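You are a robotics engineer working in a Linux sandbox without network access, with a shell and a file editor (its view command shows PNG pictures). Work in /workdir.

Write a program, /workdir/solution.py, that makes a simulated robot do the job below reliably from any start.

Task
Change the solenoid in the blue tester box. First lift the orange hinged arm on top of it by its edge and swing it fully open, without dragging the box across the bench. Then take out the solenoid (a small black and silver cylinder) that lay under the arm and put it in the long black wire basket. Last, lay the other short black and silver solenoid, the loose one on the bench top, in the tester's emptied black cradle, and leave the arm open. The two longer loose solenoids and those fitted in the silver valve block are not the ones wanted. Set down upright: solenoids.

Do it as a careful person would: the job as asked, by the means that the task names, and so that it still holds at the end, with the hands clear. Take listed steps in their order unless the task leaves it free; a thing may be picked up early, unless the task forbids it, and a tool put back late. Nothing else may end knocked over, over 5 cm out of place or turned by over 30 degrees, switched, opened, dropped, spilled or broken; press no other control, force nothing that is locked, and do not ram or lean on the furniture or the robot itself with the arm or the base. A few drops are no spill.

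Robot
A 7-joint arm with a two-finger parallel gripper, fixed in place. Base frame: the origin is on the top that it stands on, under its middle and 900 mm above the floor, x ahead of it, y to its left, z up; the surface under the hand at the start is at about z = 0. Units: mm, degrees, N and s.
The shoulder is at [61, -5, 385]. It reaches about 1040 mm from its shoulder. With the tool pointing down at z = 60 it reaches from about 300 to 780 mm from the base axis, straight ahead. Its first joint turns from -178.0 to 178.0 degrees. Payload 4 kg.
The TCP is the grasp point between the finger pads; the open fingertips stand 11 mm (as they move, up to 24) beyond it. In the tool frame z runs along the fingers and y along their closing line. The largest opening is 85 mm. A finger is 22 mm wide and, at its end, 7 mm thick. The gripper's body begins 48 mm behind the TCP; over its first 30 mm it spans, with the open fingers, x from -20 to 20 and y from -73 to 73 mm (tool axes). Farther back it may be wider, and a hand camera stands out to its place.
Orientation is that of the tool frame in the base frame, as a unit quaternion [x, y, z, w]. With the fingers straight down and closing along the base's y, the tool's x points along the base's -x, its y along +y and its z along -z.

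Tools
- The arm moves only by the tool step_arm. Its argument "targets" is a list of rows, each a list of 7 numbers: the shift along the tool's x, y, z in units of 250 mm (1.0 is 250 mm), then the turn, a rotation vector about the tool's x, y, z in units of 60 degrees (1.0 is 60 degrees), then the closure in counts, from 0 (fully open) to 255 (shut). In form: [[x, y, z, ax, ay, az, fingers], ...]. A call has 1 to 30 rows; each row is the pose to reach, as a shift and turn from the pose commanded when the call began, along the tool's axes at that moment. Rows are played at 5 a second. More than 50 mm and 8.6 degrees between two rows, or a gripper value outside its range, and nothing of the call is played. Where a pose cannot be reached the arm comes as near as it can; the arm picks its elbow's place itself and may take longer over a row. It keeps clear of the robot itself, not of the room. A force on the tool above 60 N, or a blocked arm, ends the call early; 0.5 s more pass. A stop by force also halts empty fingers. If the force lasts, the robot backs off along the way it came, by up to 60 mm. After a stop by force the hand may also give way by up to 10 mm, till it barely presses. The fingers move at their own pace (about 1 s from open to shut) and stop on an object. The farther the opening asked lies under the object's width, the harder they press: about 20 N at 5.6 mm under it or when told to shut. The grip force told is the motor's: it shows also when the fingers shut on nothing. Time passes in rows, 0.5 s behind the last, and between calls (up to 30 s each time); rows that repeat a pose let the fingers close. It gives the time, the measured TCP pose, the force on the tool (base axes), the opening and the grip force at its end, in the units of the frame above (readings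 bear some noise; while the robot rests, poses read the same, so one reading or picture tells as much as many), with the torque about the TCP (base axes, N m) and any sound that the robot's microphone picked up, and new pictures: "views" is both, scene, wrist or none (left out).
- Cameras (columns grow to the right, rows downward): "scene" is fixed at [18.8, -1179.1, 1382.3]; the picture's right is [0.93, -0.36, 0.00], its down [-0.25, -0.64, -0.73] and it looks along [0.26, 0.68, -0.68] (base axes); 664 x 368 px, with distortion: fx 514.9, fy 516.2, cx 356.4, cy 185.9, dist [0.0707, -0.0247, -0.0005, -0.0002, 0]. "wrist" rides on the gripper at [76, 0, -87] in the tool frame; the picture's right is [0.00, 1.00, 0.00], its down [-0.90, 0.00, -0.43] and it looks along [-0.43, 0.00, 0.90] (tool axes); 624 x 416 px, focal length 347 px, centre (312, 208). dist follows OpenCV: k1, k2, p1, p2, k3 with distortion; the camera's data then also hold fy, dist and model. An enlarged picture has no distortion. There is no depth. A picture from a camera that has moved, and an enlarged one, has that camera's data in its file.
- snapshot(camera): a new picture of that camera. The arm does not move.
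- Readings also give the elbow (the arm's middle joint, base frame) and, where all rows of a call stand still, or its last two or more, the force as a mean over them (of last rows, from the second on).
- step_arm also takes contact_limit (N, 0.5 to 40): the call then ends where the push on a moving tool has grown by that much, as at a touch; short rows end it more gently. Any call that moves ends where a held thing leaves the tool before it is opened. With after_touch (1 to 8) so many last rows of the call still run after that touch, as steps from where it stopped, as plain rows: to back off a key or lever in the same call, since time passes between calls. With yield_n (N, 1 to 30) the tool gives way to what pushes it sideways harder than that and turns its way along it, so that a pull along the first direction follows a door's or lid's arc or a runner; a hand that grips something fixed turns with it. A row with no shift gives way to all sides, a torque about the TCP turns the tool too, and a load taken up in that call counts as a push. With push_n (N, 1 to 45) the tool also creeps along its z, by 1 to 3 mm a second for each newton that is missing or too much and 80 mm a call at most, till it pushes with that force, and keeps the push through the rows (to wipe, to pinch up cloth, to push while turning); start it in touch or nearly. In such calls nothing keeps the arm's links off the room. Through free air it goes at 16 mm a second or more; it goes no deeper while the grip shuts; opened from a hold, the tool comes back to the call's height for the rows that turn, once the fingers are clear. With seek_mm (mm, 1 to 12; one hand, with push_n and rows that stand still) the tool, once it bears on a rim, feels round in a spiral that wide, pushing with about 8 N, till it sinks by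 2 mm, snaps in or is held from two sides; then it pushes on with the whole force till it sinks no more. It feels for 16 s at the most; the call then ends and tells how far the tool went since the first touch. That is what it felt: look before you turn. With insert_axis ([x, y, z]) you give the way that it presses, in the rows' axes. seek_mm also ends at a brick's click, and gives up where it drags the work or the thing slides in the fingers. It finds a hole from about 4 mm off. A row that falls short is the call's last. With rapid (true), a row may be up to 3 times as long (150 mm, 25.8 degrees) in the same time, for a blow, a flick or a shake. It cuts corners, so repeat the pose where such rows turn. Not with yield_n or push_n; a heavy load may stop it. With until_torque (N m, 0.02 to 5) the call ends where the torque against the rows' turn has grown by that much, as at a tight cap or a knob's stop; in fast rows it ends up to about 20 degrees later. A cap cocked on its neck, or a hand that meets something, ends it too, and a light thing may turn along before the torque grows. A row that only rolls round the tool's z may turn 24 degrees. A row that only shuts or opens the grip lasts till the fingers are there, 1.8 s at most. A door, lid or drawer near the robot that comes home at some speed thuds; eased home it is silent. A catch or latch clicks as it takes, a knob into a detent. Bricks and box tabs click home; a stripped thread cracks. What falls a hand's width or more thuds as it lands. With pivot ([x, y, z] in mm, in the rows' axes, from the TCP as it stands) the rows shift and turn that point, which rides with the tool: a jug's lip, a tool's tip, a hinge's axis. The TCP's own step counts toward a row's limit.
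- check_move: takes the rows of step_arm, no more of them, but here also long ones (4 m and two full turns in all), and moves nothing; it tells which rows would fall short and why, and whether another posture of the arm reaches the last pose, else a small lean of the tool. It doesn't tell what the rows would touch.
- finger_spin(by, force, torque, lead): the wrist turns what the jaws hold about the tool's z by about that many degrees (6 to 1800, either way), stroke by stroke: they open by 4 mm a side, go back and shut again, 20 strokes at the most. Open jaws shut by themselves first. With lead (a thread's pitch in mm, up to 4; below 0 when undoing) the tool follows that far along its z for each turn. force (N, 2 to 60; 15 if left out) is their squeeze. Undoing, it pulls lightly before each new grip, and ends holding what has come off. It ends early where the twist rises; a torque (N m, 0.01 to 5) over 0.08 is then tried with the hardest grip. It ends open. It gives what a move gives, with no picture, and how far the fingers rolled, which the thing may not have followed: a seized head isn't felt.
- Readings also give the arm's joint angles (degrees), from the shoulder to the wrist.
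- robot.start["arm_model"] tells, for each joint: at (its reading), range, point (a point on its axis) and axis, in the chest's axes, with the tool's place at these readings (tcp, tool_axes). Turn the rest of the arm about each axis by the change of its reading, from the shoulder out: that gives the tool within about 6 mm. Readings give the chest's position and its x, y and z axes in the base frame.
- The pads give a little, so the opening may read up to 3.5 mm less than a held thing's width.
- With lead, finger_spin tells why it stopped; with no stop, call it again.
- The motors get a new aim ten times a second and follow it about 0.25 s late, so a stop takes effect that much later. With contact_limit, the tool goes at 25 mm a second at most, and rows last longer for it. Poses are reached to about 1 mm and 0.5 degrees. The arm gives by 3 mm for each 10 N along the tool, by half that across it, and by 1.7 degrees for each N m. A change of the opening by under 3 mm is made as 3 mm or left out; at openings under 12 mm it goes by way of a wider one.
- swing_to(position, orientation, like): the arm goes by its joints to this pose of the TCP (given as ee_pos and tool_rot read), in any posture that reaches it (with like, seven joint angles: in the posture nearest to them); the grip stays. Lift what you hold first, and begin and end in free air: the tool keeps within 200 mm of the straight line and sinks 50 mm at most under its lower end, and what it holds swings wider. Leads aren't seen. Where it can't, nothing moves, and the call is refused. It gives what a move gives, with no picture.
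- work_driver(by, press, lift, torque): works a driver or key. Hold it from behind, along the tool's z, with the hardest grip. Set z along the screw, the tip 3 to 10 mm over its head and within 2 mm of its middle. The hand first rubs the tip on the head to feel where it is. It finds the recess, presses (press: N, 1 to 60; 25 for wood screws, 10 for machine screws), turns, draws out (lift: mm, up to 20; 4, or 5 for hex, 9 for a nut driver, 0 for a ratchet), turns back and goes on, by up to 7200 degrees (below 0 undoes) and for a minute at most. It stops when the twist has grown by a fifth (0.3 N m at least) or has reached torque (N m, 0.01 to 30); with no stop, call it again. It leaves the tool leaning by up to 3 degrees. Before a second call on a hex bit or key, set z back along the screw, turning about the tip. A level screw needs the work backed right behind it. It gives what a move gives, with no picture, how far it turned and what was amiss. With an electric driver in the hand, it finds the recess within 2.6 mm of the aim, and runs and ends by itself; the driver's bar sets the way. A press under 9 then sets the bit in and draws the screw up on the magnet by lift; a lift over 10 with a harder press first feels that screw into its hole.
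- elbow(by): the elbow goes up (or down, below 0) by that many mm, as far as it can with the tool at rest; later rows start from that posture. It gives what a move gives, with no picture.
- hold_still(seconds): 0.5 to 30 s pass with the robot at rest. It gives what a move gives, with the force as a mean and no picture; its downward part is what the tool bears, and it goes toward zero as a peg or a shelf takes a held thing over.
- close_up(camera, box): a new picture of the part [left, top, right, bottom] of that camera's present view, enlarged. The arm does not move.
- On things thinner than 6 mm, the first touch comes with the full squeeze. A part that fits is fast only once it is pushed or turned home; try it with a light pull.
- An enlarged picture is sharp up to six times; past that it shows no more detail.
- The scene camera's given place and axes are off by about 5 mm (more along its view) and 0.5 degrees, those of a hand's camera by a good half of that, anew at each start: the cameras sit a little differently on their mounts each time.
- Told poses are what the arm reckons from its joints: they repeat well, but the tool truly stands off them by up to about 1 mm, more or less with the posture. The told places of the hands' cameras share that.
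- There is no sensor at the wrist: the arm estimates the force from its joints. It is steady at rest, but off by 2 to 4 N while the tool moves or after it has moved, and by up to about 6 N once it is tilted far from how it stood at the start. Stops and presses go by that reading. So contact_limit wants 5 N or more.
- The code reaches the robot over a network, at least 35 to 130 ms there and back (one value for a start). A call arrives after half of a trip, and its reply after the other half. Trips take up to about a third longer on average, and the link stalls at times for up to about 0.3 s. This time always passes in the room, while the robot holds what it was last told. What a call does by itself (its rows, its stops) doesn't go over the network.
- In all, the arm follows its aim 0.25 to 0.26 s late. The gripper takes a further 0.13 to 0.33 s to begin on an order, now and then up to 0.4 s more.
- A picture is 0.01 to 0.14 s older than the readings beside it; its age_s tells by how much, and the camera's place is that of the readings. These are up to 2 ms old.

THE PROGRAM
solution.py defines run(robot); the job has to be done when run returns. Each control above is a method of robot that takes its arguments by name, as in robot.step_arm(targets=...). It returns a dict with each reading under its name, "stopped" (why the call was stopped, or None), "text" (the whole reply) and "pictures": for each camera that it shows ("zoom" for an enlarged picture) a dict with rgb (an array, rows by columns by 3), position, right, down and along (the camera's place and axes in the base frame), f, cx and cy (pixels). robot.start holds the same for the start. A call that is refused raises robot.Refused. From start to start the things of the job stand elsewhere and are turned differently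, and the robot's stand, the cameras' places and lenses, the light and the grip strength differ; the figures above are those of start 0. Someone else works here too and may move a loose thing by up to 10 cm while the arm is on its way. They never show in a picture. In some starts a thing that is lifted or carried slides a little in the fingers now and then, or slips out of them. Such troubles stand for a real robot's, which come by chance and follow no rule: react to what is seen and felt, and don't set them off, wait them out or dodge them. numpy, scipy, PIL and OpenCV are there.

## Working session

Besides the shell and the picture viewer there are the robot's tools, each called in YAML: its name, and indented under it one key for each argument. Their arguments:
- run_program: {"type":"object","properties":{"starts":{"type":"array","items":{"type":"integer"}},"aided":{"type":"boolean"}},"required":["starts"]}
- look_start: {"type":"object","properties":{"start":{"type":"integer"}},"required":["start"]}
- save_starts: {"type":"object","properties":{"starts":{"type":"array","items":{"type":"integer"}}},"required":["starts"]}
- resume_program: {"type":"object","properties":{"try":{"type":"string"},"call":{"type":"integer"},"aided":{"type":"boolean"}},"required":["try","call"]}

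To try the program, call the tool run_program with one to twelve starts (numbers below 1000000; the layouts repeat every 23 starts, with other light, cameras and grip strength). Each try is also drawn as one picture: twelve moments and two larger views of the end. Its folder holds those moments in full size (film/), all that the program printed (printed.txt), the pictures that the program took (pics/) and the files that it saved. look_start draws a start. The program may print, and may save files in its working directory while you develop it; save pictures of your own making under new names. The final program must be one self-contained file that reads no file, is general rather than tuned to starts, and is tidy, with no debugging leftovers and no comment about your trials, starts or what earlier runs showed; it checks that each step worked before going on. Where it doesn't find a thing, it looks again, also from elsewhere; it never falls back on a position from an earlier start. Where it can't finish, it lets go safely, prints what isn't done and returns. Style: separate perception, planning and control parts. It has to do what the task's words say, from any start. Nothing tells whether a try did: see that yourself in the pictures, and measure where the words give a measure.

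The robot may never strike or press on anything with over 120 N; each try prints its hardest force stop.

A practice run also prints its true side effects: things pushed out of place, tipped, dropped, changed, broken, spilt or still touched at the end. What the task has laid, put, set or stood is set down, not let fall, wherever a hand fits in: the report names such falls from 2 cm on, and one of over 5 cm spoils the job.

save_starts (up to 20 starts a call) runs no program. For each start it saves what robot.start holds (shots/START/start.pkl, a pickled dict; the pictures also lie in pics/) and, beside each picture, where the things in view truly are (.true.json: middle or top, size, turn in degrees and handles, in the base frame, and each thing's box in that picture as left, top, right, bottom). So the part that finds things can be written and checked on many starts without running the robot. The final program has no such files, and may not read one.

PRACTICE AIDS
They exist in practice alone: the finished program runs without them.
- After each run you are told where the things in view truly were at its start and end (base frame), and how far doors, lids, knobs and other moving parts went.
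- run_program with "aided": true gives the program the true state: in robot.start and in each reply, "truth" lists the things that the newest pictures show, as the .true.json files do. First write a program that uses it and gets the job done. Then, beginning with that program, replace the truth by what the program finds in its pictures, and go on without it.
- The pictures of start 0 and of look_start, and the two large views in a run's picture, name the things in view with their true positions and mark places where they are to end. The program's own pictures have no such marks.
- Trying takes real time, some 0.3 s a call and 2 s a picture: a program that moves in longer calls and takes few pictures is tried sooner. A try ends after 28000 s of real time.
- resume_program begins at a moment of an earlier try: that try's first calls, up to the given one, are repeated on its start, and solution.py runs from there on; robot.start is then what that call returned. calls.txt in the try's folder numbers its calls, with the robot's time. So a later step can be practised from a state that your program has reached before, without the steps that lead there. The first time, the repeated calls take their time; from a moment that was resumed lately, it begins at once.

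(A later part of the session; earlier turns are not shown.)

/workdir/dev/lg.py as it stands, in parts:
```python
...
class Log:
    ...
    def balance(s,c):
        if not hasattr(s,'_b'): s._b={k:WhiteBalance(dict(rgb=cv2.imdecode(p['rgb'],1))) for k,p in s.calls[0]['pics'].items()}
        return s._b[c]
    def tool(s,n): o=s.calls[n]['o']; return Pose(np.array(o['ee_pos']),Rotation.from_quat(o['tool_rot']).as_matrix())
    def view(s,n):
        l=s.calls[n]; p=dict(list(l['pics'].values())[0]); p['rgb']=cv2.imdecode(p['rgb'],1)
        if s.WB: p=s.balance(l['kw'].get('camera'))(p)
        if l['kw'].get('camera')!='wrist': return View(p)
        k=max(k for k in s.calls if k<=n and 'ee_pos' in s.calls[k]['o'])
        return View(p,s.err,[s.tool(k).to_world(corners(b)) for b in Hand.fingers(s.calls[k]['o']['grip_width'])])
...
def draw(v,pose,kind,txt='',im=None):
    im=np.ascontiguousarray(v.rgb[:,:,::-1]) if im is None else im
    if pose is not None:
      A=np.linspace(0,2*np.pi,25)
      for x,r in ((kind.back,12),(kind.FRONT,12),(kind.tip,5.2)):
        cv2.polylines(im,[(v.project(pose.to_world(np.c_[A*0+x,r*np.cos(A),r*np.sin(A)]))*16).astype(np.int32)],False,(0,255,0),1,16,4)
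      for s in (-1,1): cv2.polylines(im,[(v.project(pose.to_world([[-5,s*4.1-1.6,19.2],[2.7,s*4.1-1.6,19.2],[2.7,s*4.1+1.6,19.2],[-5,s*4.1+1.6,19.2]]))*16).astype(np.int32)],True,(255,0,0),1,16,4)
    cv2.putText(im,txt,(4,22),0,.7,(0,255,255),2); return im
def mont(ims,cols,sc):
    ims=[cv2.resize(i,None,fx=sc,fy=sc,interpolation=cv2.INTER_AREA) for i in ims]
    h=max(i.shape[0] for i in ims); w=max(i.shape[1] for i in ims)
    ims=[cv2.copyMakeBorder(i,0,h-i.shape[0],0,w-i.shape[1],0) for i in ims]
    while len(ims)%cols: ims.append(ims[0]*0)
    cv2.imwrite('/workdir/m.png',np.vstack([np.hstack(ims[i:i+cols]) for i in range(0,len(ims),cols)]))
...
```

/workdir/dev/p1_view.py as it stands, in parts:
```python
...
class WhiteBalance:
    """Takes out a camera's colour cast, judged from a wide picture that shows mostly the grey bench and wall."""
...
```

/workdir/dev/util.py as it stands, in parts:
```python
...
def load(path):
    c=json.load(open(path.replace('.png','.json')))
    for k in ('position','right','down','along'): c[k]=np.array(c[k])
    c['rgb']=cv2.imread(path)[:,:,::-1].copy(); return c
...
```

```bash
cd /workdir; cat runs/044_start184/debug.txt; cd dev; python - <<'E'
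from lg import *
L=Log('044_start184'); ims=[draw(L.view(n),None,None,str(n)) for n,c in L.calls.items() if c['name'] in('close_up','snapshot')]
mont(ims,3,0.8)
E
```

```text
   truth spare [764.0 -42.0 16.0] 24.0 tilt 90 [4.0 28.0]
   truth lock- [335.0 -179.0 16.0] -96.0 tilt 0 [0.0 31.0]
tester [438.7 197.8] -44.5 [0.8 1.2 -4.0 -0.2 0.2 0.0] 0.09
  #3 t=None snapshot scene
  #5 t=None snapshot wrist
basket fit [802.7 -22.1 0.0] -6.00 1.33 0.96
  #8 t=None close_up wrist
fit wrist old 35 [739.6 -24.6 24.5] 115.4 7.78 161.7 24.4
  #9 t=None snapshot scene
  #10 t=None close_up scene
fit scene old 24 [672.8 -29.8 19.7] 26.8 -0.54 -122.8 19.2
  #11 t=None close_up scene
fit scene old 24 [675.9 -29.1 23.7] 27.0 3.73 179.8 17.2
  #12 t=None close_up scene
fit scene old 24 [772.1 -32.4 19.7] 167.3 9.11 119.7 16.6
  #13 t=None close_up scene
fit scene old 24 [766.4 36.5 20.0] 107.9 -0.27 166.9 19.9
  #14 t=None snapshot wrist
  #15 t=None close_up wrist
fit wrist old 50 [741.2 -41.5 24.1] -157.9 0.89 -173.7 24.8
  #16 t=None close_up wrist
fit wrist old 50 [689.0 -0.4 24.5] -66.6 6.26 158.7 22.7
  #17 t=None close_up wrist
fit wrist old 50 [741.2 -41.4 24.7] -157.9 1.00 -155.4 23.1
  #18 t=None close_up wrist
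fit wrist old 50 [720.2 12.6 24.1] -123.2 20.9 -163.8 19.0
  #19 t=None close_up wrist
fit wrist old 50 [765.1 -37.8 20.4] 25.8 -7.98 80.1 34.8
  #20 t=None close_up wrist
fit wrist old 50 [612.6 -69.5 18.0] -98.5 -12.7 93.1 23.1
  #21 t=None close_up wrist
fit wrist old 50 [657.4 60.2 19.8] 176.2 -8.68 149.9 19.4
  #22 t=None close_up wrist
fit wrist old 50 [765.1 -38.3 17.5] 25.7 -1.38 81.4 36.1
  #25 t=None close_up wrist
fit wrist old 35 [764.9 -38.7 16.6] 25.0 0.83 9.08 30.5Traceback (most recent call last):
  File "<stdin>", line 2, in <module>
  File "/workdir/dev/lg.py", line 23, in view
    if s.WB: p=s.balance(l['kw'].get('camera'))(p)
               ~~~~~~~~~^^^^^^^^^^^^^^^^^^^^^^^
  File "/workdir/dev/lg.py", line 19, in balance
    return s._b[c]
           ~~~~^^^
KeyError: 'scene'
```

View /workdir/m.png

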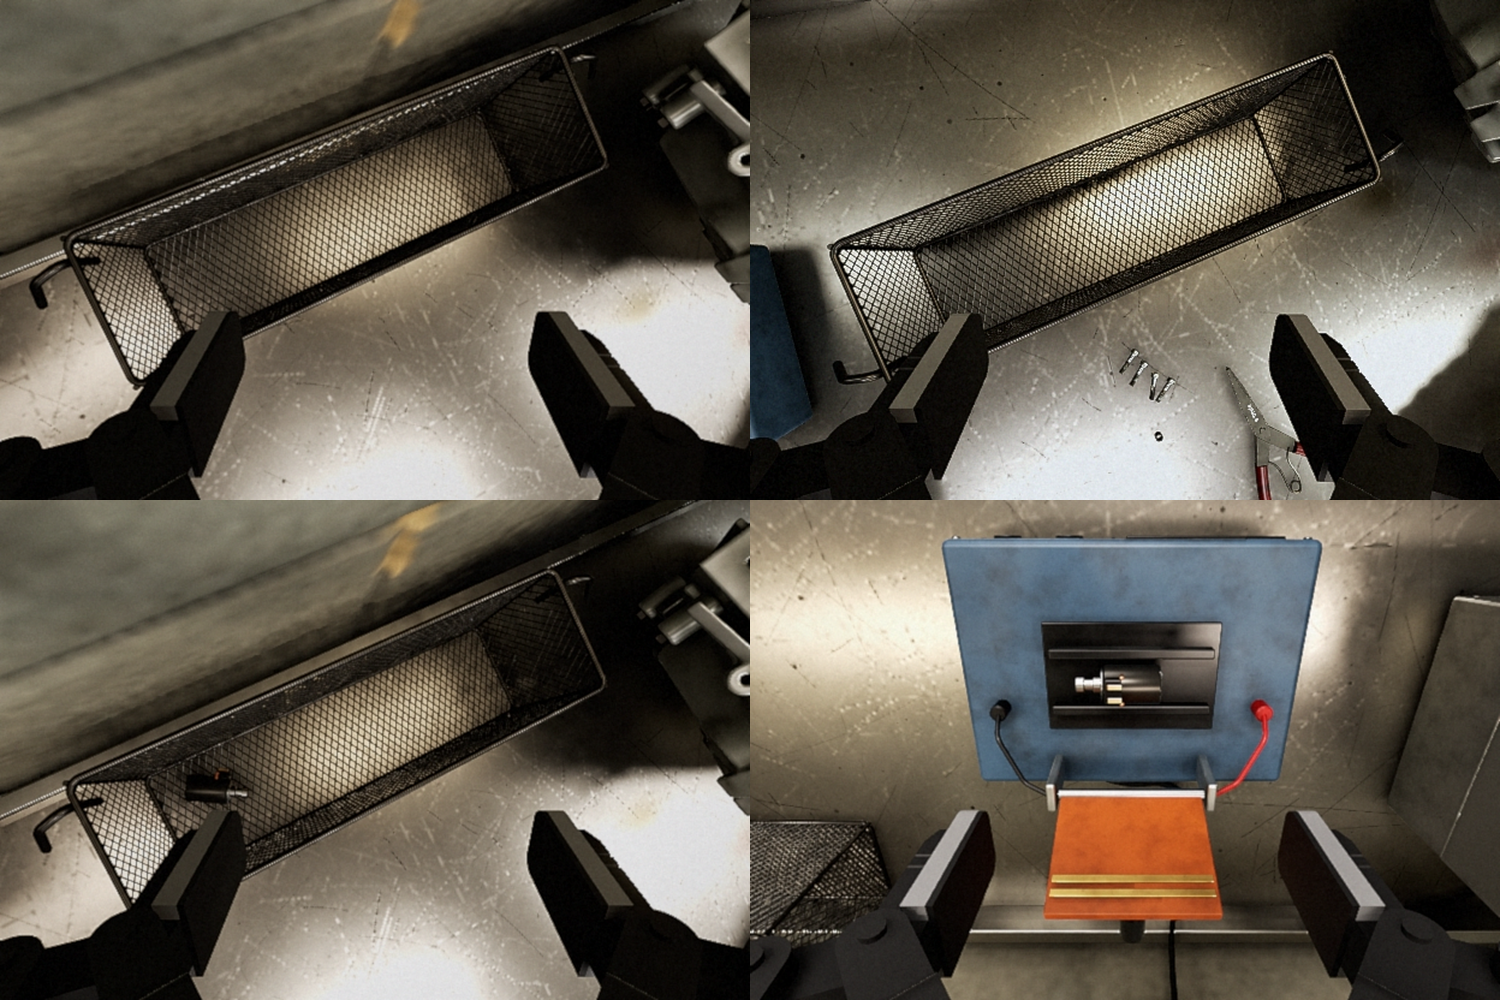

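```bash
cd /workdir/dev; python - <<'E'
s=open('lg.py').read()
s=s.replace("""        if not hasattr(s,'_b'): s._b={k:WhiteBalance(dict(rgb=cv2.imdecode(p['rgb'],1))) for k,p in s.calls[0]['pics'].items()}""",
"""        if not hasattr(s,'_b'):
            s._b={k:WhiteBalance(dict(rgb=cv2.imdecode(p['rgb'],1))) for k,p in s.calls[0]['pics'].items()}
            if 'scene' not in s._b: s._b={k:WhiteBalance(p) for k,p in pickle.load(open('/workdir/shots/%s/start.pkl'%s.name.split('start')[1],'rb'))['pictures'].items()}""")
open('lg.py','w').write(s)
E
python lg.py 3 0.8 044_start184:8,14,19,22,25
```

```text
(no output)
```

View /workdir/m.png

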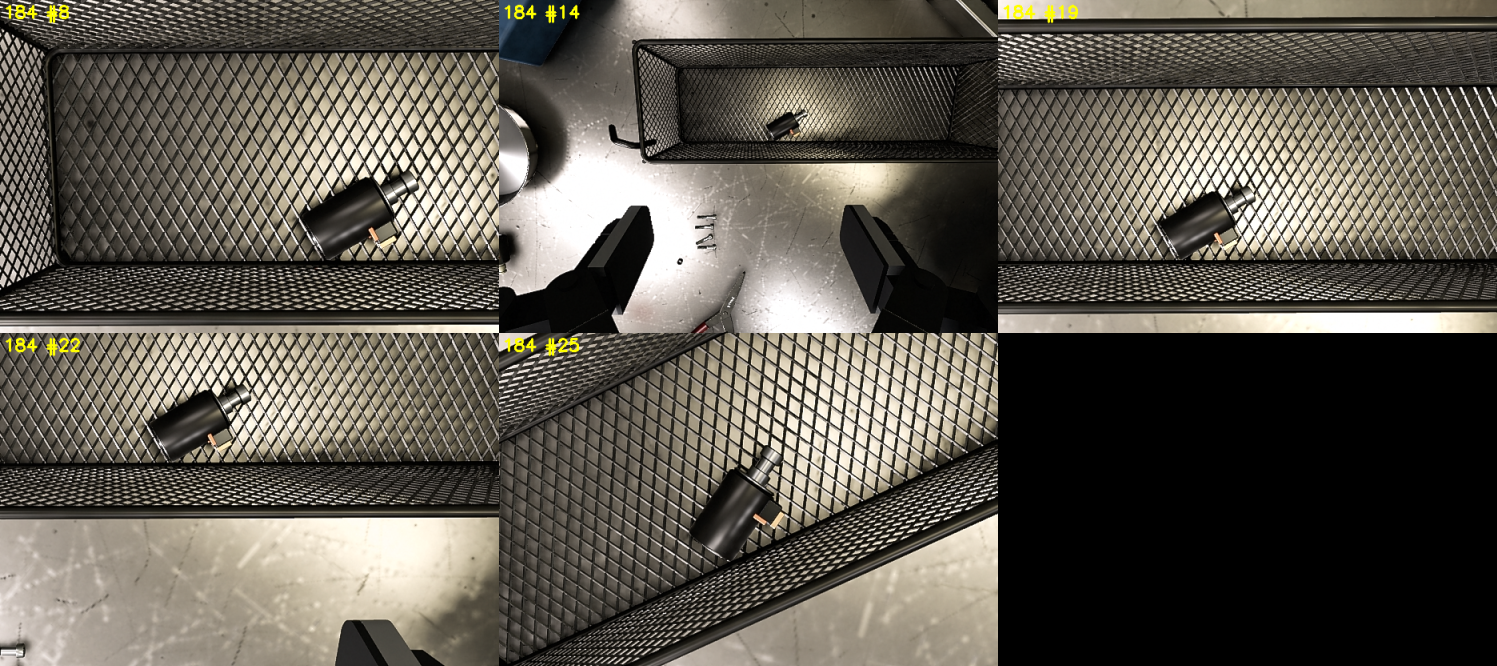

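```bash
cd /workdir/dev; ls; wc -l p*.py; cat build.py; cat p0_head.py p1_view.py
```

```text
area.py
bak
bench.py
bshow.py
build.py
calls.py
cres.pkl
data.pkl
dbg.py
dropb.py
ds.py
dump.py
e1.py
e2.py
e3.py
e4.py
e5.py
e6.py
e7.py
e8.py
e9.py
ed.py
ends.py
extreme.py
fuzz.py
inb.py
kin0.py
labels.pkl
lg.py
lib0.py
m2.py
mkbench.py
mkdata.py
mont.py
near.py
o1.py
o1.txt
o2.txt
old_p4_sol.py
p0_head.py
p1_view.py
p2_tester.py
p3_basket.py
p4_sol.bak
p4_sol.py
p5_plan.py
p6_control.py
p7_job.py
res.py
res2.py
roll30.py
s.sh
t1.py
t10.py
t11.py
t12.py
t13.py
t14.py
t15.py
t2.py
t20.py
t21.py
t22.py
t23.py
t24.py
t25.py
t26.py
t27.py
t28.py
t29.py
t3.py
t30.py
t31.py
t32.py
t33.py
t34.py
t35.py
t36.py
t37.py
t38.py
t39.py
t4.py
t40.py
t41.py
t42.py
t43.py
t44.py
t45.py
t46.py
t47.py
t48.py
t49.py
t5.py
t50.py
t51.py
t52.py
t53.py
t54.py
t6.py
t60.py
t61.py
t62.py
t63.py
t64.py
t65.py
t66.py
t67.py
t68.py
t69.py
t7.py
t70.py
t71.py
t72.py
t73.py
t74.py
t75.py
t76.py
t77.py
t8.py
t80.py
t9.py
util.py
which.txt
x_collect.py
x_deep.py
x_drop.py
   225 p0_head.py
   136 p1_view.py
   168 p2_tester.py
    97 p3_basket.py
   318 p4_sol.py
   625 p5_plan.py
   199 p6_control.py
   484 p7_job.py
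  2252 total
import sys,re
src=''.join(open('/workdir/dev/'+f).read() for f in ('p0_head.py','p1_view.py','p2_tester.py','p3_basket.py','p4_sol.py','p5_plan.py','p6_control.py','p7_job.py'))
if 'final' in sys.argv: src=''.join(l for l in src.splitlines(True) if 'DEBUG' not in l)
else: src+=open('/workdir/dev/dbg.py').read()
for extra in sys.argv[1:]:
    if extra.endswith('.py'): src+=open('/workdir/dev/'+extra).read()
compile(src,'s','exec'); open('/workdir/solution.py','w').write(src); print(len(src.splitlines()),'lines')
"""Change the solenoid in the blue tester box.

The file has five parts: geometry and part shapes, perception, planning, control, and the job.
Units are mm, degrees and N, in the robot's base frame unless a name says otherwise.
"""
import contextlib
import functools
import itertools
from dataclasses import dataclass, replace

import cv2
import numpy as np
from scipy.optimize import least_squares
from scipy.spatial.transform import Rotation

# ======================================================================================
# Geometry and part shapes
# ======================================================================================

X, Y, UP = np.eye(3)


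def unit(vector):
    vector = np.asarray(vector, float)
    return vector / max(np.linalg.norm(vector), 1e-9)


def heading(degrees):
    return np.stack([np.cos(np.radians(degrees)), np.sin(np.radians(degrees)), np.zeros_like(degrees)], -1)


def azimuth(vector):
    return np.degrees(np.arctan2(vector[1], vector[0]))


def wrap(degrees, period=360.0):
    return (degrees + period / 2) % period - period / 2


def turn(axis, degrees):
    return Rotation.from_rotvec(unit(axis) * degrees, degrees=True).as_matrix()


def pointing_down(yaw):
    """Tool orientation with the fingers straight down and the tool's x along this heading."""
    return np.column_stack([heading(yaw), heading(yaw - 90), -UP])


def angle_between(first, second):
    return np.degrees(Rotation.from_matrix(first.T @ second).magnitude())


def lattice(*axes):
    return np.stack(np.meshgrid(*axes, indexing="ij"), -1).reshape(-1, len(axes)).astype(float)


def disc(centre, radius, step):
    """Points that fill a level disc, from its middle outwards."""
    span = np.arange(-(radius // step), radius // step + 1) * step
    offsets = lattice(span, span, [0])
    distances = np.linalg.norm(offsets, axis=1)
    return centre + offsets[np.argsort(distances, kind="stable")[:(distances <= radius).sum()]]


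def corners(box):
    """Of a box given as [low corner, high corner]."""
    return lattice(*np.transpose(box))


def mirrored(*boxes):
    """The boxes and their mirror images in y."""
    return np.vstack([boxes, np.sort(np.multiply(boxes, [1, -1, 1]), axis=1)])


@dataclass(frozen=True)
class Pose:
    """A frame: its origin p and its axes as the columns of R."""
    p: np.ndarray
    R: np.ndarray

    @staticmethod
    def flat(x, y, yaw, z=0.0):
        return Pose(np.array([x, y, z], float), turn(UP, yaw))

    @property
    def yaw(self):
        return azimuth(self.R[:, 0])

    def to_world(self, points):
        return np.asarray(points, float) @ self.R.T + self.p

    def to_local(self, points):
        return (np.asarray(points, float) - self.p) @ self.R

    def __mul__(self, other):
        return Pose(self.to_world(other.p), self.R @ other.R)

    def inverse(self):
        return Pose(-self.p @ self.R, self.R.T)

    def moved(self, shift):
        return Pose(self.p + shift, self.R)

    def at_height(self, z):
        return Pose(np.array([self.p[0], self.p[1], z]), self.R)

    def turned(self, axis, degrees):
        """Turned about one of its own axes."""
        return Pose(self.p, self.R @ turn(axis, degrees))


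WORLD = Pose.flat(0, 0, 0)


def is_near(first, second, mm, degrees):
    return np.linalg.norm(first.p - second.p) < mm and angle_between(first.R, second.R) < degrees


class Tester:
    """Origin on the bench under the cradle's middle, x along the hinge, y towards the hinge."""
    HALF_LENGTH, HALF_DEPTH, TOP = 110.0, 80.0, 75.0
    BASE_HALF_LENGTH, BASE_HALF_DEPTH, CRADLE_FLOOR = 55.0, 35.0, 79.0
    RAIL_HALF_LENGTH = 50.0
    HINGE = np.array([0.0, 65.0, 113.0])
    ARM_HALF_WIDTH, ARM_LENGTH, ARM_HALF_THICKNESS, ARM_BEVEL, ARM_OPEN = 45.0, 81.0, 3.0, 0.6, 106.0
    KEEP_OUT = (((-1, 112), (-84, 83), 76), ((-1, 56), (-36, 36), 80),     # (|x|, y, top): the box, the cradle's base,
                ((-1, 51), (-21, -15), 87.5), ((-1, 51), (15, 21), 87.5),  # its rails,
                ((44, 58), (45, 83), 122),                                 # the hinge's brackets,
                ((78, 92), (13, 40), 108), ((58, 88), (40, 68), 116))      # the test leads

    @classmethod
    def arm_points(cls, points, angle):
        """Points of the arm (across, out from the hinge, above its mid-plane) at an opening angle."""
        return (np.asarray(points, float) * [1, -1, 1]) @ turn([-1, 0, 0], angle).T + cls.HINGE


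class Basket:
    """Origin on the bench under its middle, x along it. Sizes are to the middle of its frame wires."""
    HALF_LENGTH, HALF_WIDTH, RIM, FLOOR_RING, WIRE = 180.5, 48.5, 139.0, 3.0, 2.5
    FLOOR = 4.5


@dataclass(frozen=True)
class Solenoid:
    """Origin on the axis under the connector block, x towards the nozzle's tip, z towards the block.

    It is upright when it lies with the block on top."""
    name: str
    back: float
    tip: float
    necks: tuple  # (from, to, radius) of the nozzle's narrow stretches
    RADIUS, FRONT, DISC_RADIUS, NOZZLE_RADIUS, BLOCK_LENGTH = 12.0, 6.6, 10.4, 5.2, 10.0
    BLOCK = np.array([(-5.0, -7.3, 9.2), (5.0, 7.3, 16.6)])
    GOLD_BARS = mirrored([(-4.8, 2.6, 16.6), (3.0, 5.6, 19.0)])
    COPPER_TABS = mirrored([(-5.9, 7.8, 7.9), (-4.1, 9.0, 13.9)])

    @property
    def length(self):
        return self.tip - self.back

    @property
    def middle(self):
        return np.array([(self.tip + self.back) / 2, 0.0, 0.0])

    def depth_below_origin(self, axes):
        """How far its lowest point lies under its origin, for each orientation."""
        up = axes[..., 2, :]
        rims = [radius * np.sqrt(np.maximum(1 - up[..., 0] ** 2, 0)) - x * up[..., 0]
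                for x, radius in ((self.back, self.RADIUS), (self.FRONT - 1, self.RADIUS), (self.tip, self.NOZZLE_RADIUS))]
        connector = np.vstack([corners(box) for box in (self.BLOCK, *self.GOLD_BARS)])
        return np.maximum.reduce(rims + [(-up @ connector.T).max(-1)])


OLD = Solenoid("old solenoid", -28.6, 22.7, ((12.0, 18.0, 3.2),))
NEW = Solenoid("new solenoid", -30.3, 24.2, ((9.5, 12.7, 3.6), (18.5, 21.7, 3.6)))


def roll_of(pose):
    """How far a lying solenoid is rolled about its axis from upright."""
    return np.degrees(np.arctan2(pose.R[2, 1], pose.R[2, 2]))


def pitch_of(pose):
    """How far its nozzle points down."""
    return np.degrees(np.arcsin(np.clip(-pose.R[2, 0], -1, 1)))


def tilt_of(pose):
    return np.degrees(np.arccos(np.clip(pose.R[2, 2], -1, 1)))


def stands_on_end(pose):
    return pitch_of(pose) < -65


class Hand:
    """The gripper and its camera in the tool frame."""
    WIDEST = 85.0
    FIELD_OF_VIEW = (0.85, 0.56)  # tangents of the half angles

    @staticmethod
    def fingertip(opening):
        """How far beyond the TCP the fingers end; they swing on links, so this grows as they shut."""
        return np.sqrt(57.15 ** 2 - (opening / 2 - 5.5) ** 2) - 32.6

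    @staticmethod
    def counts(opening):
        return int(np.clip(round((85.3 - opening) / 0.335), 0, 255))

    @classmethod
    def fingers(cls, opening):
        """Boxes round the moving parts: (n, [low corner, high corner], 3)."""
        gap, tip = opening / 2, cls.fingertip(opening)
        return mirrored([(-11, gap, tip - 38), (11, gap + 7, tip)], [(-11, gap, tip - 45), (11, gap + 13, tip - 6)],
                        [(-14, gap, -35), (14, gap + 27, tip - 33)], [(-20, 0, -82), (20, 63 + 0.12 * opening, -35)])

    @classmethod
    def boxes(cls, opening):
        palm, plug = [(-15, -42, -102), (15, 42, -50)], [(-54, -14, -121), (-31, 14, -84)]
        camera = [[(66, -13, -115), (98, 13, -84)], [(38, -5, -127), (72, 5, -111)], [(55, -5, -127), (72, 5, -104)]]
        wrist = [[(34, -46, -163), (78, 46, -139)], [(-46, -46, -260), (46, 46, -190)]]
        barrel = [[(-x, -y, -190), (x, y, -102)] for x, y in ((38, 13), (34, 24), (26, 33), (15, 38))]
        return np.vstack([cls.fingers(opening), [palm, plug, *camera, *wrist, *barrel]])


# ======================================================================================
# Perception
# ======================================================================================

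FIT_ERRORS = (ArithmeticError, LookupError, ValueError, cv2.error)  # from a picture that shows nothing to fit to


class WhiteBalance:
    """Takes out a camera's colour cast, judged from a wide picture that shows mostly the grey bench and wall."""
    LAMPLIT_GREY = np.array([1.06, 1.0, 0.9])

    def __init__(self, picture):
        colours = picture["rgb"].reshape(-1, 3) + 1.0
        darker, lighter = np.percentile(colours[:, 1], (15, 85))
        colours = colours[(colours[:, 1] >= darker) & (colours[:, 1] <= lighter)]
        self.gains = self.LAMPLIT_GREY / np.median(colours / colours[:, 1:2], 0)

    def __call__(self, picture):
        glare = (picture["rgb"].min(2, keepdims=True) / 255) ** 8  # which stays white
        rgb = picture["rgb"] * (self.gains + (1 - self.gains) * glare)
        return {**picture, "rgb": np.minimum(np.round(rgb), 255).astype(np.uint8)}


class View:
    """A picture with its camera. `error` corrects the told camera pose (shift, rotation vector)."""

    def __init__(self, picture, error=np.zeros(6), hand=None):
        self.picture, self.hand = picture, hand
        self.rgb = picture["rgb"]
        told = np.column_stack([picture["right"], picture["down"], picture["along"]])
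        self.camera = (Pose(np.array(picture["position"], float), told)
                       * Pose(error[:3], Rotation.from_rotvec(error[3:], degrees=True).as_matrix()))
        self.focal = np.array([picture["f"], picture.get("fy", picture["f"])])
        self.centre = np.array([picture["cx"], picture["cy"]]) - 0.5
        self.distortion = np.array(picture.get("dist", np.zeros(5)), float)
        self.size = np.array(self.rgb.shape[1::-1])

    def project(self, points):
        local = self.camera.to_local(points)
        xy = np.clip(local[..., :2] / np.maximum(local[..., 2:], 1.0), -1.3, 1.3)
        if self.distortion.any():
            k1, k2, p1, p2, k3 = self.distortion
            x, y = xy[..., 0], xy[..., 1]
            r2 = x * x + y * y
            gain = 1 + r2 * (k1 + r2 * (k2 + r2 * k3))
            xy = np.stack([x * gain + 2 * p1 * x * y + p2 * (r2 + 2 * x * x),
                           y * gain + p1 * (r2 + 2 * y * y) + 2 * p2 * x * y], -1)
        return xy * self.focal + self.centre

    def on_level(self, pixel, z):
        """Where the ray through a pixel meets the level plane at height z."""
        xy = ((np.asarray(pixel, float) - self.centre) / self.focal).reshape(1, 1, 2)
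        ray = self.camera.R @ np.append(cv2.undistortPoints(xy, np.eye(3), self.distortion).ravel(), 1.0)
        return self.camera.p + ray * (z - self.camera.p[2]) / min(ray[2], -1e-3)

    def pixels_per_mm(self, point):
        return self.focal[0] / max(self.camera.to_local(point)[2], 1.0)

    def free_mask(self):
        """1 where the picture shows the room, 0 where the robot's own hand may be in the way."""
        mask = np.ones(self.rgb.shape[:2], np.uint8)
        for corners in self.hand or ():
            if self.camera.to_local(corners)[:, 2].min() > 10:
                cv2.fillConvexPoly(mask, cv2.convexHull(self.project(corners).astype(np.int32)), 0)
        return mask.astype(np.float32)

    def brightness(self):
        """Log brightness, so that differences are contrasts; NaN where the hand is in the way."""
        return np.where(self.free_mask() > 0, np.log(self.rgb.astype(np.float32).mean(2) + 12), np.float32("nan"))


def sample(image, pixels, outside=0.0):
    """Interpolated image values at pixel positions of any shape."""
    flat = np.asarray(pixels, np.float32).reshape(-1, 2)
    count = len(flat)
    padded = np.zeros((-(-count // 1024) * 1024, 2), np.float32)
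    padded[:count] = flat
    values = cv2.remap(image, padded.reshape(-1, 1024, 2), None, cv2.INTER_LINEAR,
                       borderMode=cv2.BORDER_CONSTANT, borderValue=(outside,) * 4)
    return values.reshape((-1,) + image.shape[2:])[:count].reshape(np.shape(pixels)[:-1] + image.shape[2:])


def blur(image, sigma):
    return cv2.GaussianBlur(image, (0, 0), max(sigma, 0.3))


def ramp(value, low, high):
    return np.clip((value - low) / (high - low), 0, 1).astype(np.float32)


def place_flat(points, poses):
    """Model points (n, 3) carried to each of the level poses (m, [x, y, yaw]): (m, n, 3)."""
    cos, sin = np.cos(np.radians(poses[:, 2:3])), np.sin(np.radians(poses[:, 2:3]))
    x, y, z = points.T
    return np.stack([poses[:, :1] + cos * x - sin * y, poses[:, 1:2] + sin * x + cos * y,
                     np.broadcast_to(z, (len(poses), len(z)))], -1)


def climb(score, start, steps, rounds):
    """Pattern search for the highest score; `score` takes a batch of parameter rows."""
    best, steps = np.array(start, float), np.array(steps, float)
    moves = lattice(*[(0, -1, 1) if step else (0,) for step in steps])
    for _ in range(rounds):
        for _ in range(8):
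            scores = score(best + moves * steps)
            choice = int(np.argmax(scores))
            if choice == 0:
                break
            best = best + moves[choice] * steps
        steps = steps / 2
    return best, float(scores.max())


def evolve(score, start, spread, rounds, count=60):
    """Cross-entropy search for the highest score, for many coupled parameters; `score` takes a batch of rows."""
    random = np.random.default_rng(0)
    best = mean = np.array(start, float)
    covariance = np.diag(np.square(spread))
    for _ in range(rounds):
        rows = np.vstack([best, random.multivariate_normal(mean, covariance, count)])
        scores = score(rows)
        elite = rows[np.argsort(-scores)[:count // 6]]
        covariance = 0.45 * covariance + 0.4 * (elite - mean).T @ (elite - mean) / len(elite)
        best, mean = elite[0], elite.mean(0)
    return best, float(scores.max())


def distinct_peaks(rows, scores, spacing, count):
    """The best-scoring parameter rows, no two of them within `spacing` in every parameter."""
    peaks, scores = [], np.array(scores, float)
    while len(peaks) < count and np.isfinite(scores).any():
        peaks.append(rows[np.argmax(scores)])
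        scores[(np.abs(rows - peaks[-1]) < spacing).all(1)] = -np.inf
    return peaks
```

```bash
cd /workdir/dev; cat p4_sol.py
```

```text
# ---- the solenoids --------------------------------------------------------------------

@functools.lru_cache(maxsize=None)
def round_edges(kind):
    """Edge points of the round parts as seen from +z: rows of [point, direction, weight]."""
    def flanks(start, end, radius, count):
        return [(x, side * radius, 0, 1, 0, 0, 1.5) for x in np.linspace(start, end, 2 * count + 1)[1::2] for side in (-1, 1)]

    def arc(x, radius, count, far_side=False):
        angles = np.radians(np.linspace(-62, 62, count) + 180 * far_side)
        return [(x, radius * np.sin(a), radius * np.cos(a), 0, np.cos(a), -np.sin(a), 1.0) for a in angles]

    rows = flanks(kind.back + 1, kind.FRONT - 2, kind.RADIUS, 10)
    for x, radius in ((kind.back + 0.3, kind.RADIUS - 0.2), (kind.FRONT, kind.DISC_RADIUS)):
        rows += arc(x, radius, 9) + arc(x, radius, 7, far_side=True)
    land = kind.FRONT + 0.7
    for start, end, radius in kind.necks:
        rows += flanks(land, start, kind.NOZZLE_RADIUS, 2) + flanks(start, end, radius, 2)
        rows += arc(start, kind.NOZZLE_RADIUS - 0.2, 4) + arc(end, kind.NOZZLE_RADIUS - 0.2, 4)
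        land = end
    rows += flanks(land, kind.tip, kind.NOZZLE_RADIUS, 2)
    rows += arc(kind.tip, kind.NOZZLE_RADIUS - 0.2, 4) + arc(kind.tip, kind.NOZZLE_RADIUS - 0.2, 4, far_side=True)
    return np.array(rows, np.float32)


@functools.lru_cache(maxsize=None)
def connector_edges():
    """Edge points of the block, bars and tabs: rows of [point, direction, weight, one face's normal, the other's]."""
    rows = []
    for box, weight in zip((Solenoid.BLOCK, *Solenoid.GOLD_BARS, *Solenoid.COPPER_TABS), (0.55, 0.9, 0.9, 0.9, 0.9)):
        half = (box[1] - box[0]) / 2
        for (along, first, second), one, other in itertools.product(((X, Y, UP), (Y, UP, X), (UP, X, Y)), (-1, 1), (-1, 1)):
            count = max(round(half @ along / 1.9), 1)
            for share in np.linspace(-1, 1, 2 * count + 1)[1::2]:
                point = box.mean(0) + half * (along * share + first * one + second * other)
                rows.append((*point, *along, weight * (half @ along) / count, *first * one, *second * other))
    return np.array(rows, np.float32)


def hidden_by_solenoid(kind, points, to_eye, connector):
    """Which of its own points (in its own frame) the solenoid hides from the eye."""
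    (x, y, z), (dx, dy, dz) = np.moveaxis(points, -1, 0), np.moveaxis(np.where(np.abs(to_eye) < 1e-4, 1e-4, to_eye), -1, 0)

    def slab(start, rate, low, high):
        one, other = (low - start) / rate, (high - start) / rate
        return np.minimum(one, other), np.maximum(one, other)

    def tube(radius):
        rate = dy * dy + dz * dz
        nearest = -(y * dy + z * dz) / rate
        half = np.sqrt(np.maximum(nearest * nearest - (y * y + z * z - radius * radius) / rate, 0))
        return nearest - half, nearest + half

    def crossed(*spans):
        return functools.reduce(np.minimum, [end for _, end in spans]) - functools.reduce(
            np.maximum, [start for start, _ in spans], 0) > 1.0

    hidden = (crossed(tube(kind.RADIUS - 0.4), slab(x, dx, kind.back + 0.4, kind.FRONT - 0.3))
              | crossed(tube(kind.NOZZLE_RADIUS - 1), slab(x, dx, kind.tip - 3, kind.tip - 0.2)))
    if connector:
        low, high = (kind.BLOCK + [[0.2], [-0.2]]).tolist()
        hidden |= crossed(*map(slab, (x, y, z), (dx, dy, dz), low, high))
    return hidden


class SolenoidMatcher:
    """Scores poses of a solenoid in one view: by the direction of the picture's edges wherever the solenoid
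    should show one, and by its black can, bright nozzle and coppery contacts."""

    DIRECTIONS = 12

    def __init__(self, view, near):
        self.view, self.scale = view, float(view.pixels_per_mm(near))
        sigma = max(0.3 * self.scale, 0.7)
        colour = blur(np.log(view.rgb.astype(np.float32) + 20), sigma)

        def slopes(image):
            gx, gy = (cv2.Sobel(image, cv2.CV_32F, *order) * sigma / 8 for order in ((1, 0), (0, 1)))
            xx, yy, xy = (gx * gx).mean(2), (gy * gy).mean(2), (gx * gy).mean(2)
            return np.sqrt(xx + yy), np.arctan2(-2 * xy, yy - xx)

        slope, twice_angle = slopes(colour)
        crisp = np.maximum(slope - slopes(blur(colour, 2 * sigma))[0], 0)
        crispest_near = cv2.dilate(crisp, np.ones((5, 5)))
        strength = view.free_mask() * 1.5 * crisp ** 2 / (crisp ** 2 + 0.5 * crispest_near ** 2 + 0.012 ** 2)
        self.edges = [strength * np.maximum(np.cos(twice_angle - np.float32(2 * np.pi * k / self.DIRECTIONS)), 0) ** 3
                      for k in range(self.DIRECTIONS)]
        self.light, self.warmth = blur(view.brightness(), 0.8 * self.scale), colour[..., 0] - colour[..., 2]
        self.paint, self.maps = ramp(np.abs(blur(self.warmth, self.scale) - 0.05), 0.3, 0.6), {}

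    def blurred_maps(self, softness):
        """How much an edge of each direction stands out from the clutter round it (stacked), and the copper's tint."""
        around = lambda image, mm: cv2.blur(image, (int(mm * self.scale) | 1,) * 2)
        spread = [np.minimum(blur(edges, softness * self.scale) * (0.6 + 2 * softness), 1) for edges in self.edges]
        copper = ramp(self.warmth - around(self.warmth, 30).clip(0), 0.1, 0.35)
        return np.vstack([each - around(each, 12) for each in spread]), blur(copper, softness * self.scale)

    def pixels(self, points, origins, axes):
        return self.view.project(origins[:, None] + points @ axes.transpose(0, 2, 1))

    def shades(self, kind, origins, axes):
        """How black the can is times how bright the nozzle is (0 to 1), less any colour that they show."""
        can = self.pixels(lattice(np.linspace(kind.back + 5, -9, 3), (-7, 7), (-5, 5)), origins, axes)
        nozzle = self.pixels(lattice(np.linspace(13, kind.tip - 2, 3), [0], [0]), origins, axes)
        share = lambda pixels, low, high: np.nan_to_num(ramp(sample(self.light, pixels, np.nan), low, high), nan=0.4).mean(1)
        return (share(can, 5.3, 4.5) * share(nozzle, 3.9, 5.0)
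                - 0.7 * (sample(self.paint, can).mean(1) + sample(self.paint, nozzle).mean(1)))

    def score(self, kind, origins, axes, softness, connector=True):
        """Without the connector, the score is the same at any roll, and copper counts anywhere round the can's front."""
        eye = ((self.view.camera.p - origins)[:, None] @ axes).astype(np.float32)
        towards = eye[:, 0] / np.linalg.norm(eye, axis=2)
        up = towards * np.float32([0, 1, 1]) / np.linalg.norm(towards[:, 1:], axis=1, keepdims=True)
        facing = np.stack([np.broadcast_to(X, up.shape), np.cross(up, X), up], 1).astype(np.float32)
        edges = round_edges(kind)
        parts = [(edges[:, :3] @ facing, edges[:, 3:6] @ facing, np.tile(edges[:, 6], (len(eye), 1)))]
        if connector:
            edges = connector_edges()
            faces = (towards @ edges[:, 7:10].T > 0.03).astype(int) + (towards @ edges[:, 10:].T > 0.03)
            parts.append((*(np.tile(edges[:, k:k + 3], (len(eye), 1, 1)) for k in (0, 3)),
                          edges[:, 6] * np.float32([0, 1, 0.4])[faces]))
        points, along, weights = (np.concatenate(each, 1) for each in zip(*parts))
        to_eye = (eye - points) / np.linalg.norm(eye, axis=2, keepdims=True)
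        foreshortening = np.sqrt(1.2 - (along * towards[:, None]).sum(2) ** 2)
        weights = weights * ~hidden_by_solenoid(kind, points, to_eye, connector) * foreshortening

        if softness not in self.maps:
            self.maps[softness] = self.blurred_maps(softness)
        edge_maps, copper = self.maps[softness]
        pixels = self.pixels(points, origins, axes)
        u, v = np.moveaxis(self.pixels(points + along, origins, axes) - pixels, -1, 0)
        pixels = np.clip(pixels, 0, self.view.size - 1)
        pixels[..., 1] += np.round(np.arctan2(v, u) / np.pi * self.DIRECTIONS) % self.DIRECTIONS * self.view.size[1]
        agreement = sample(edge_maps, pixels)
        score = (weights * (agreement - 0.05)).sum(1) + 15 * self.shades(kind, origins, axes)
        if connector:
            contacts = np.tile(np.vstack([kind.GOLD_BARS, kind.COPPER_TABS]).mean(1) + UP, (len(eye), 1, 1))
            in_sight = ~hidden_by_solenoid(kind, contacts, (eye - contacts) / np.linalg.norm(eye, axis=2, keepdims=True), True)
            return score + 3 * (in_sight * (sample(copper, self.pixels(contacts, origins, axes)) - 0.15)).sum(1)
        anywhere_round = (heading(np.arange(-100, 101, 20))[:, ::-1] * 17 - 2 * X) @ facing
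        return score + 8 * sample(copper, self.pixels(anywhere_round, origins, axes)).max(1)


@dataclass(frozen=True)
class Sighting:
    """A fit of a solenoid to one or more views."""
    kind: Solenoid
    pose: Pose
    score: float
    matchers: tuple
    SURE, LIKELY = 33.0, 26.0

    @property
    def upright(self):
        return tilt_of(self.pose) < 14

    @property
    def plainly_upright(self):
        return self.score > self.SURE + 5 and tilt_of(self.pose) < 9

    def without_views(self):
        """For keeping: the views' edge maps are large."""
        return replace(self, matchers=())

    def refined(self, softness, spread=(1, 1, 1, 2, 3, 4), floor=None):
        """The best fit near this one. With a floor, the solenoid should rest on or just above that."""
        def score(rows):
            origins, axes = solenoid_poses(rows, self.pose)
            total = np.mean([each.score(self.kind, origins, axes, softness) for each in self.matchers], 0)
            gap = 0 if floor is None else origins[:, 2] - self.kind.depth_below_origin(axes) - floor
            return total - np.maximum(-gap, 0.4 * gap)

        row, value = evolve(score, np.zeros(6), np.multiply(spread, softness), 9)
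        origins, axes = solenoid_poses(row[None], self.pose)
        return replace(self, pose=Pose(origins[0], axes[0]), score=value)

    def body_fitted(self, softness, spread):
        """The best fit of the round parts alone: place, heading and pitch."""
        frame = Pose.flat(*self.pose.p[:2], self.pose.yaw, self.pose.p[2])

        def score(rows):
            total = np.mean([each.score(self.kind, *solenoid_poses(rows, frame), softness, False) for each in self.matchers], 0)
            return total - 0.04 * np.abs(rows[:, 4]) - 0.1 * np.abs(rows[:, 2])

        row, value = evolve(score, [0, 0, 0, 0, pitch_of(self.pose), 0], (*spread, 0), 8, 72)
        origins, axes = solenoid_poses(row[None], frame)
        return replace(self, pose=Pose(origins[0], axes[0]), score=value)

    def roll_fitted(self, floor=None):
        """The best fit at any roll about this one's axis. With a floor, it is moved onto that along the line of sight."""
        rows = lattice((-0.7, 0.7), (-0.6, 0.6), [0], [0], (-7, 0, 7), range(-180, 180, 4))
        scores = sum(each.score(self.kind, *solenoid_poses(rows, self.pose), 0.6) for each in self.matchers)
        fits = []
        for origin, axes in zip(*solenoid_poses(np.array(distinct_peaks(rows, scores, (9, 9, 1, 1, 20, 14), 4)), self.pose)):
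            if floor is not None:
                ray = origin - self.matchers[0].view.camera.p
                origin = origin + ray * (floor + self.kind.depth_below_origin(axes) - origin[2]) / ray[2]
            fits.append(replace(self, pose=Pose(origin, axes)).refined(0.6, (1.2, 1.2, 1.5, 3, 6, 5), floor))
        return best_of([fit.refined(0.4, floor=floor) for fit in best_of(fits, 2)], 1)[0]

    def triangulated(self, matchers):
        """Fitted afresh with these further views, which fix its height and show more of its roll."""
        joint = replace(self, matchers=(*self.matchers, *matchers))
        ray = unit(self.matchers[0].view.camera.p - self.pose.p)
        starts = [replace(joint, pose=self.pose.moved(ray * nearer)) for nearer in (-10, 0, 10, 20, 30)]
        body = best_of([start.body_fitted(0.9, (2, 2, 4, 5, 10)) for start in starts], 1)[0]
        return body.body_fitted(0.6, (0.8, 0.8, 1.5, 2, 4)).roll_fitted()

    def settled_on(self, floor):
        """Moved onto the floor along the last line of sight, where it lies that close to it."""
        gap = self.pose.p[2] - self.kind.depth_below_origin(self.pose.R) - floor
        ray = self.pose.p - self.matchers[-1].view.camera.p
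        return replace(self, pose=self.pose.moved(-ray * gap / ray[2])) if -4 < gap < 2.5 else self

    def slid_from(self, expected):
        """The pose of a held solenoid. One view tells its distance poorly, so it is taken to have slid mostly downwards."""
        ray = unit(self.pose.p - self.matchers[-1].view.camera.p)
        nearer = (self.pose.p - expected.p)[:2] @ ray[:2] / (ray[:2] @ ray[:2] + 0.1)
        return Pose(self.pose.p - nearer * ray, self.pose.R if angle_between(self.pose.R, expected.R) > 9 else expected.R)

    def is_the_other_kind(self):
        other = replace(self, kind=OLD if self.kind is NEW else NEW)
        DEBUG('kinds', other.refined(0.7).refined(0.4).score, self.refined(0.4).score)
        return other.refined(0.7).refined(0.4).score > self.refined(0.4).score + 1


def solenoid_poses(rows, frame):
    """Origins and axes for rows of [x, y, z, yaw, pitch, roll] given in a frame."""
    return frame.to_world(rows[:, :3]), frame.R @ Rotation.from_euler("ZYX", rows[:, 3:], degrees=True).as_matrix()


def best_of(sightings, count):
    """The best few sightings that differ from each other."""
    kept = []
    for new in sorted(sightings, key=lambda sighting: -sighting.score):
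        if all(np.linalg.norm(new.pose.p - old.pose.p) > 4 or angle_between(new.pose.R, old.pose.R) > 10 for old in kept):
            kept.append(new)
    return kept[:count]


def spot_solenoids(matcher, kind, places):
    """Rough, level poses of the likeliest solenoids with their origins at any of these places."""
    rows = np.column_stack([np.repeat(places, 30, 0), np.tile(np.arange(0, 360, 12), len(places))])
    ahead = heading(rows[:, 3])
    can, nozzle = (sample(matcher.light, matcher.view.project(rows[:, :3] + x * ahead), np.nan) for x in (-17, 17))
    rows = np.pad(rows[(can < 5.4) & (nozzle > 3.9) & (nozzle > can - 0.3)], ((0, 0), (0, 2)))
    if not len(rows):
        return []

    def in_parts(score, rows):
        parts = np.array_split(rows, len(rows) // 500 + 1)
        return np.concatenate([score(kind, *solenoid_poses(part, WORLD)) for part in parts])

    rows = rows[np.argsort(-in_parts(matcher.shades, rows))[:12000]]
    scores = in_parts(functools.partial(matcher.score, softness=1.6, connector=False), rows)
    return [Pose.flat(*row[[0, 1, 3, 2]]) for row in distinct_peaks(rows, scores, (7, 7, 1, 20, 1, 1), 14)]


def spot_standing(matcher, kind, places):
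    """The likeliest sighting, at no particular roll, of a solenoid that stands on its back at one of these places."""
    def best(places, softness):
        rows = np.pad(places, ((0, 0), (0, 3))) + [0, 0, 0, 0, -90, 0]
        scores = matcher.score(kind, *solenoid_poses(rows, WORLD), softness, False)
        return Sighting(kind, Pose(places[np.argmax(scores)], turn(Y, -90)), scores.max(), (matcher,))

    return best(disc(best(places - UP * (kind.RADIUS + kind.back), 1.6).pose.p, 4, 0.8), 0.6)


def search_solenoid(view, kind, places):
    """The best sighting of a solenoid that rests at one of these places, which are at the height of a lying one's axis."""
    matcher = SolenoidMatcher(view, places.mean(0))
    floor_under = lambda seen: places[np.argmin(np.linalg.norm(places - seen.pose.p, axis=1)), 2] - kind.RADIUS
    rough = [Sighting(kind, pose, 0.0, (matcher,)) for pose in spot_solenoids(matcher, kind, places)]
    bodies = best_of([seen.body_fitted(0.9, (2.5, 2.5, 0, 7, 14)) for seen in rough], 5)
    bodies = [body.body_fitted(0.6, (0.8, 0.8, 2, 2.5, 6)) for body in bodies] + [spot_standing(matcher, kind, places)]
    upright = best_of([seen.refined(0.9, (2.5, 2.5, 0, 7, 0, 5)) for seen in rough[:8]], 1)
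    fits = [body.roll_fitted(floor_under(body)) for body in best_of(bodies, 2)]
    fits += [seen.refined(0.6, floor=floor_under(seen)).refined(0.4, floor=floor_under(seen)) for seen in upright]
    return best_of(fits, 1)[0]


def shows_black(view, places):
    """Whether a black patch, large enough for part of a can, lies at any of these places."""
    size = int(5 * view.pixels_per_mm(places.mean(0))) | 1
    light = cv2.dilate(np.nan_to_num(view.brightness(), nan=6.0), np.ones((size, size)))
    return sample(light, view.project(places), 6.0).min() < 4.5


def small_things(view, in_area):
    """Places in an area of the bench where a lone, partly black thing of about a can's size lies, likeliest first."""
    span = np.arange(-960, 961, 3.0)
    places = lattice(span, span, [Solenoid.RADIUS])
    light = sample(view.brightness(), view.project(places), np.nan).reshape(len(span), -1)
    light = np.nan_to_num(light, nan=float(np.nanmedian(view.brightness())))
    darkest = cv2.blur(cv2.erode(light, np.ones((4, 4))), (5, 5))
    around = cv2.blur(cv2.erode(light, np.ones((2, 2))), (3, 3))
    shifted = lambda angle, mm: np.roll(around, np.round(mm / 3 * heading(angle)[:2]).astype(int), (0, 1))
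    near = np.array([shifted(angle, 27) for angle in range(0, 360, 30)])
    far = np.array([shifted(angle, 39) for angle in range(0, 360, 15)])
    lone = np.minimum(np.minimum(near[:6], near[6:]).max(0), np.sort(far, 0)[2]) - np.maximum(darkest, 3.3)
    lone = (np.minimum(lone, 0.9) - 0.5 * np.abs(far - np.median(far, 0)).mean(0)).ravel()
    likely = (lone > 0.15) & in_area(places)
    return distinct_peaks(places[likely], lone[likely], (45, 45, 1), 8)


def small_changes(view, earlier, in_area, near):
    """Places in an area where something small has come or gone between two views of the fixed camera, nearest first."""
    change = blur(np.abs(blur(view.brightness() - earlier.brightness(), 0.7)), 1.0)
    _, _, sizes, middles = cv2.connectedComponentsWithStats((change > 0.2).astype(np.uint8))
    places = []
    for (_, _, width, height, area), middle in zip(sizes[1:], middles[1:]):
        place = view.on_level(middle, Solenoid.RADIUS)
        scale = view.pixels_per_mm(place)
        if max(width, height) < 110 * scale and area > 150 * scale ** 2 and in_area(place):
            places.append(place)
    return sorted(places, key=lambda place: np.linalg.norm(place - near))[:4]
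```

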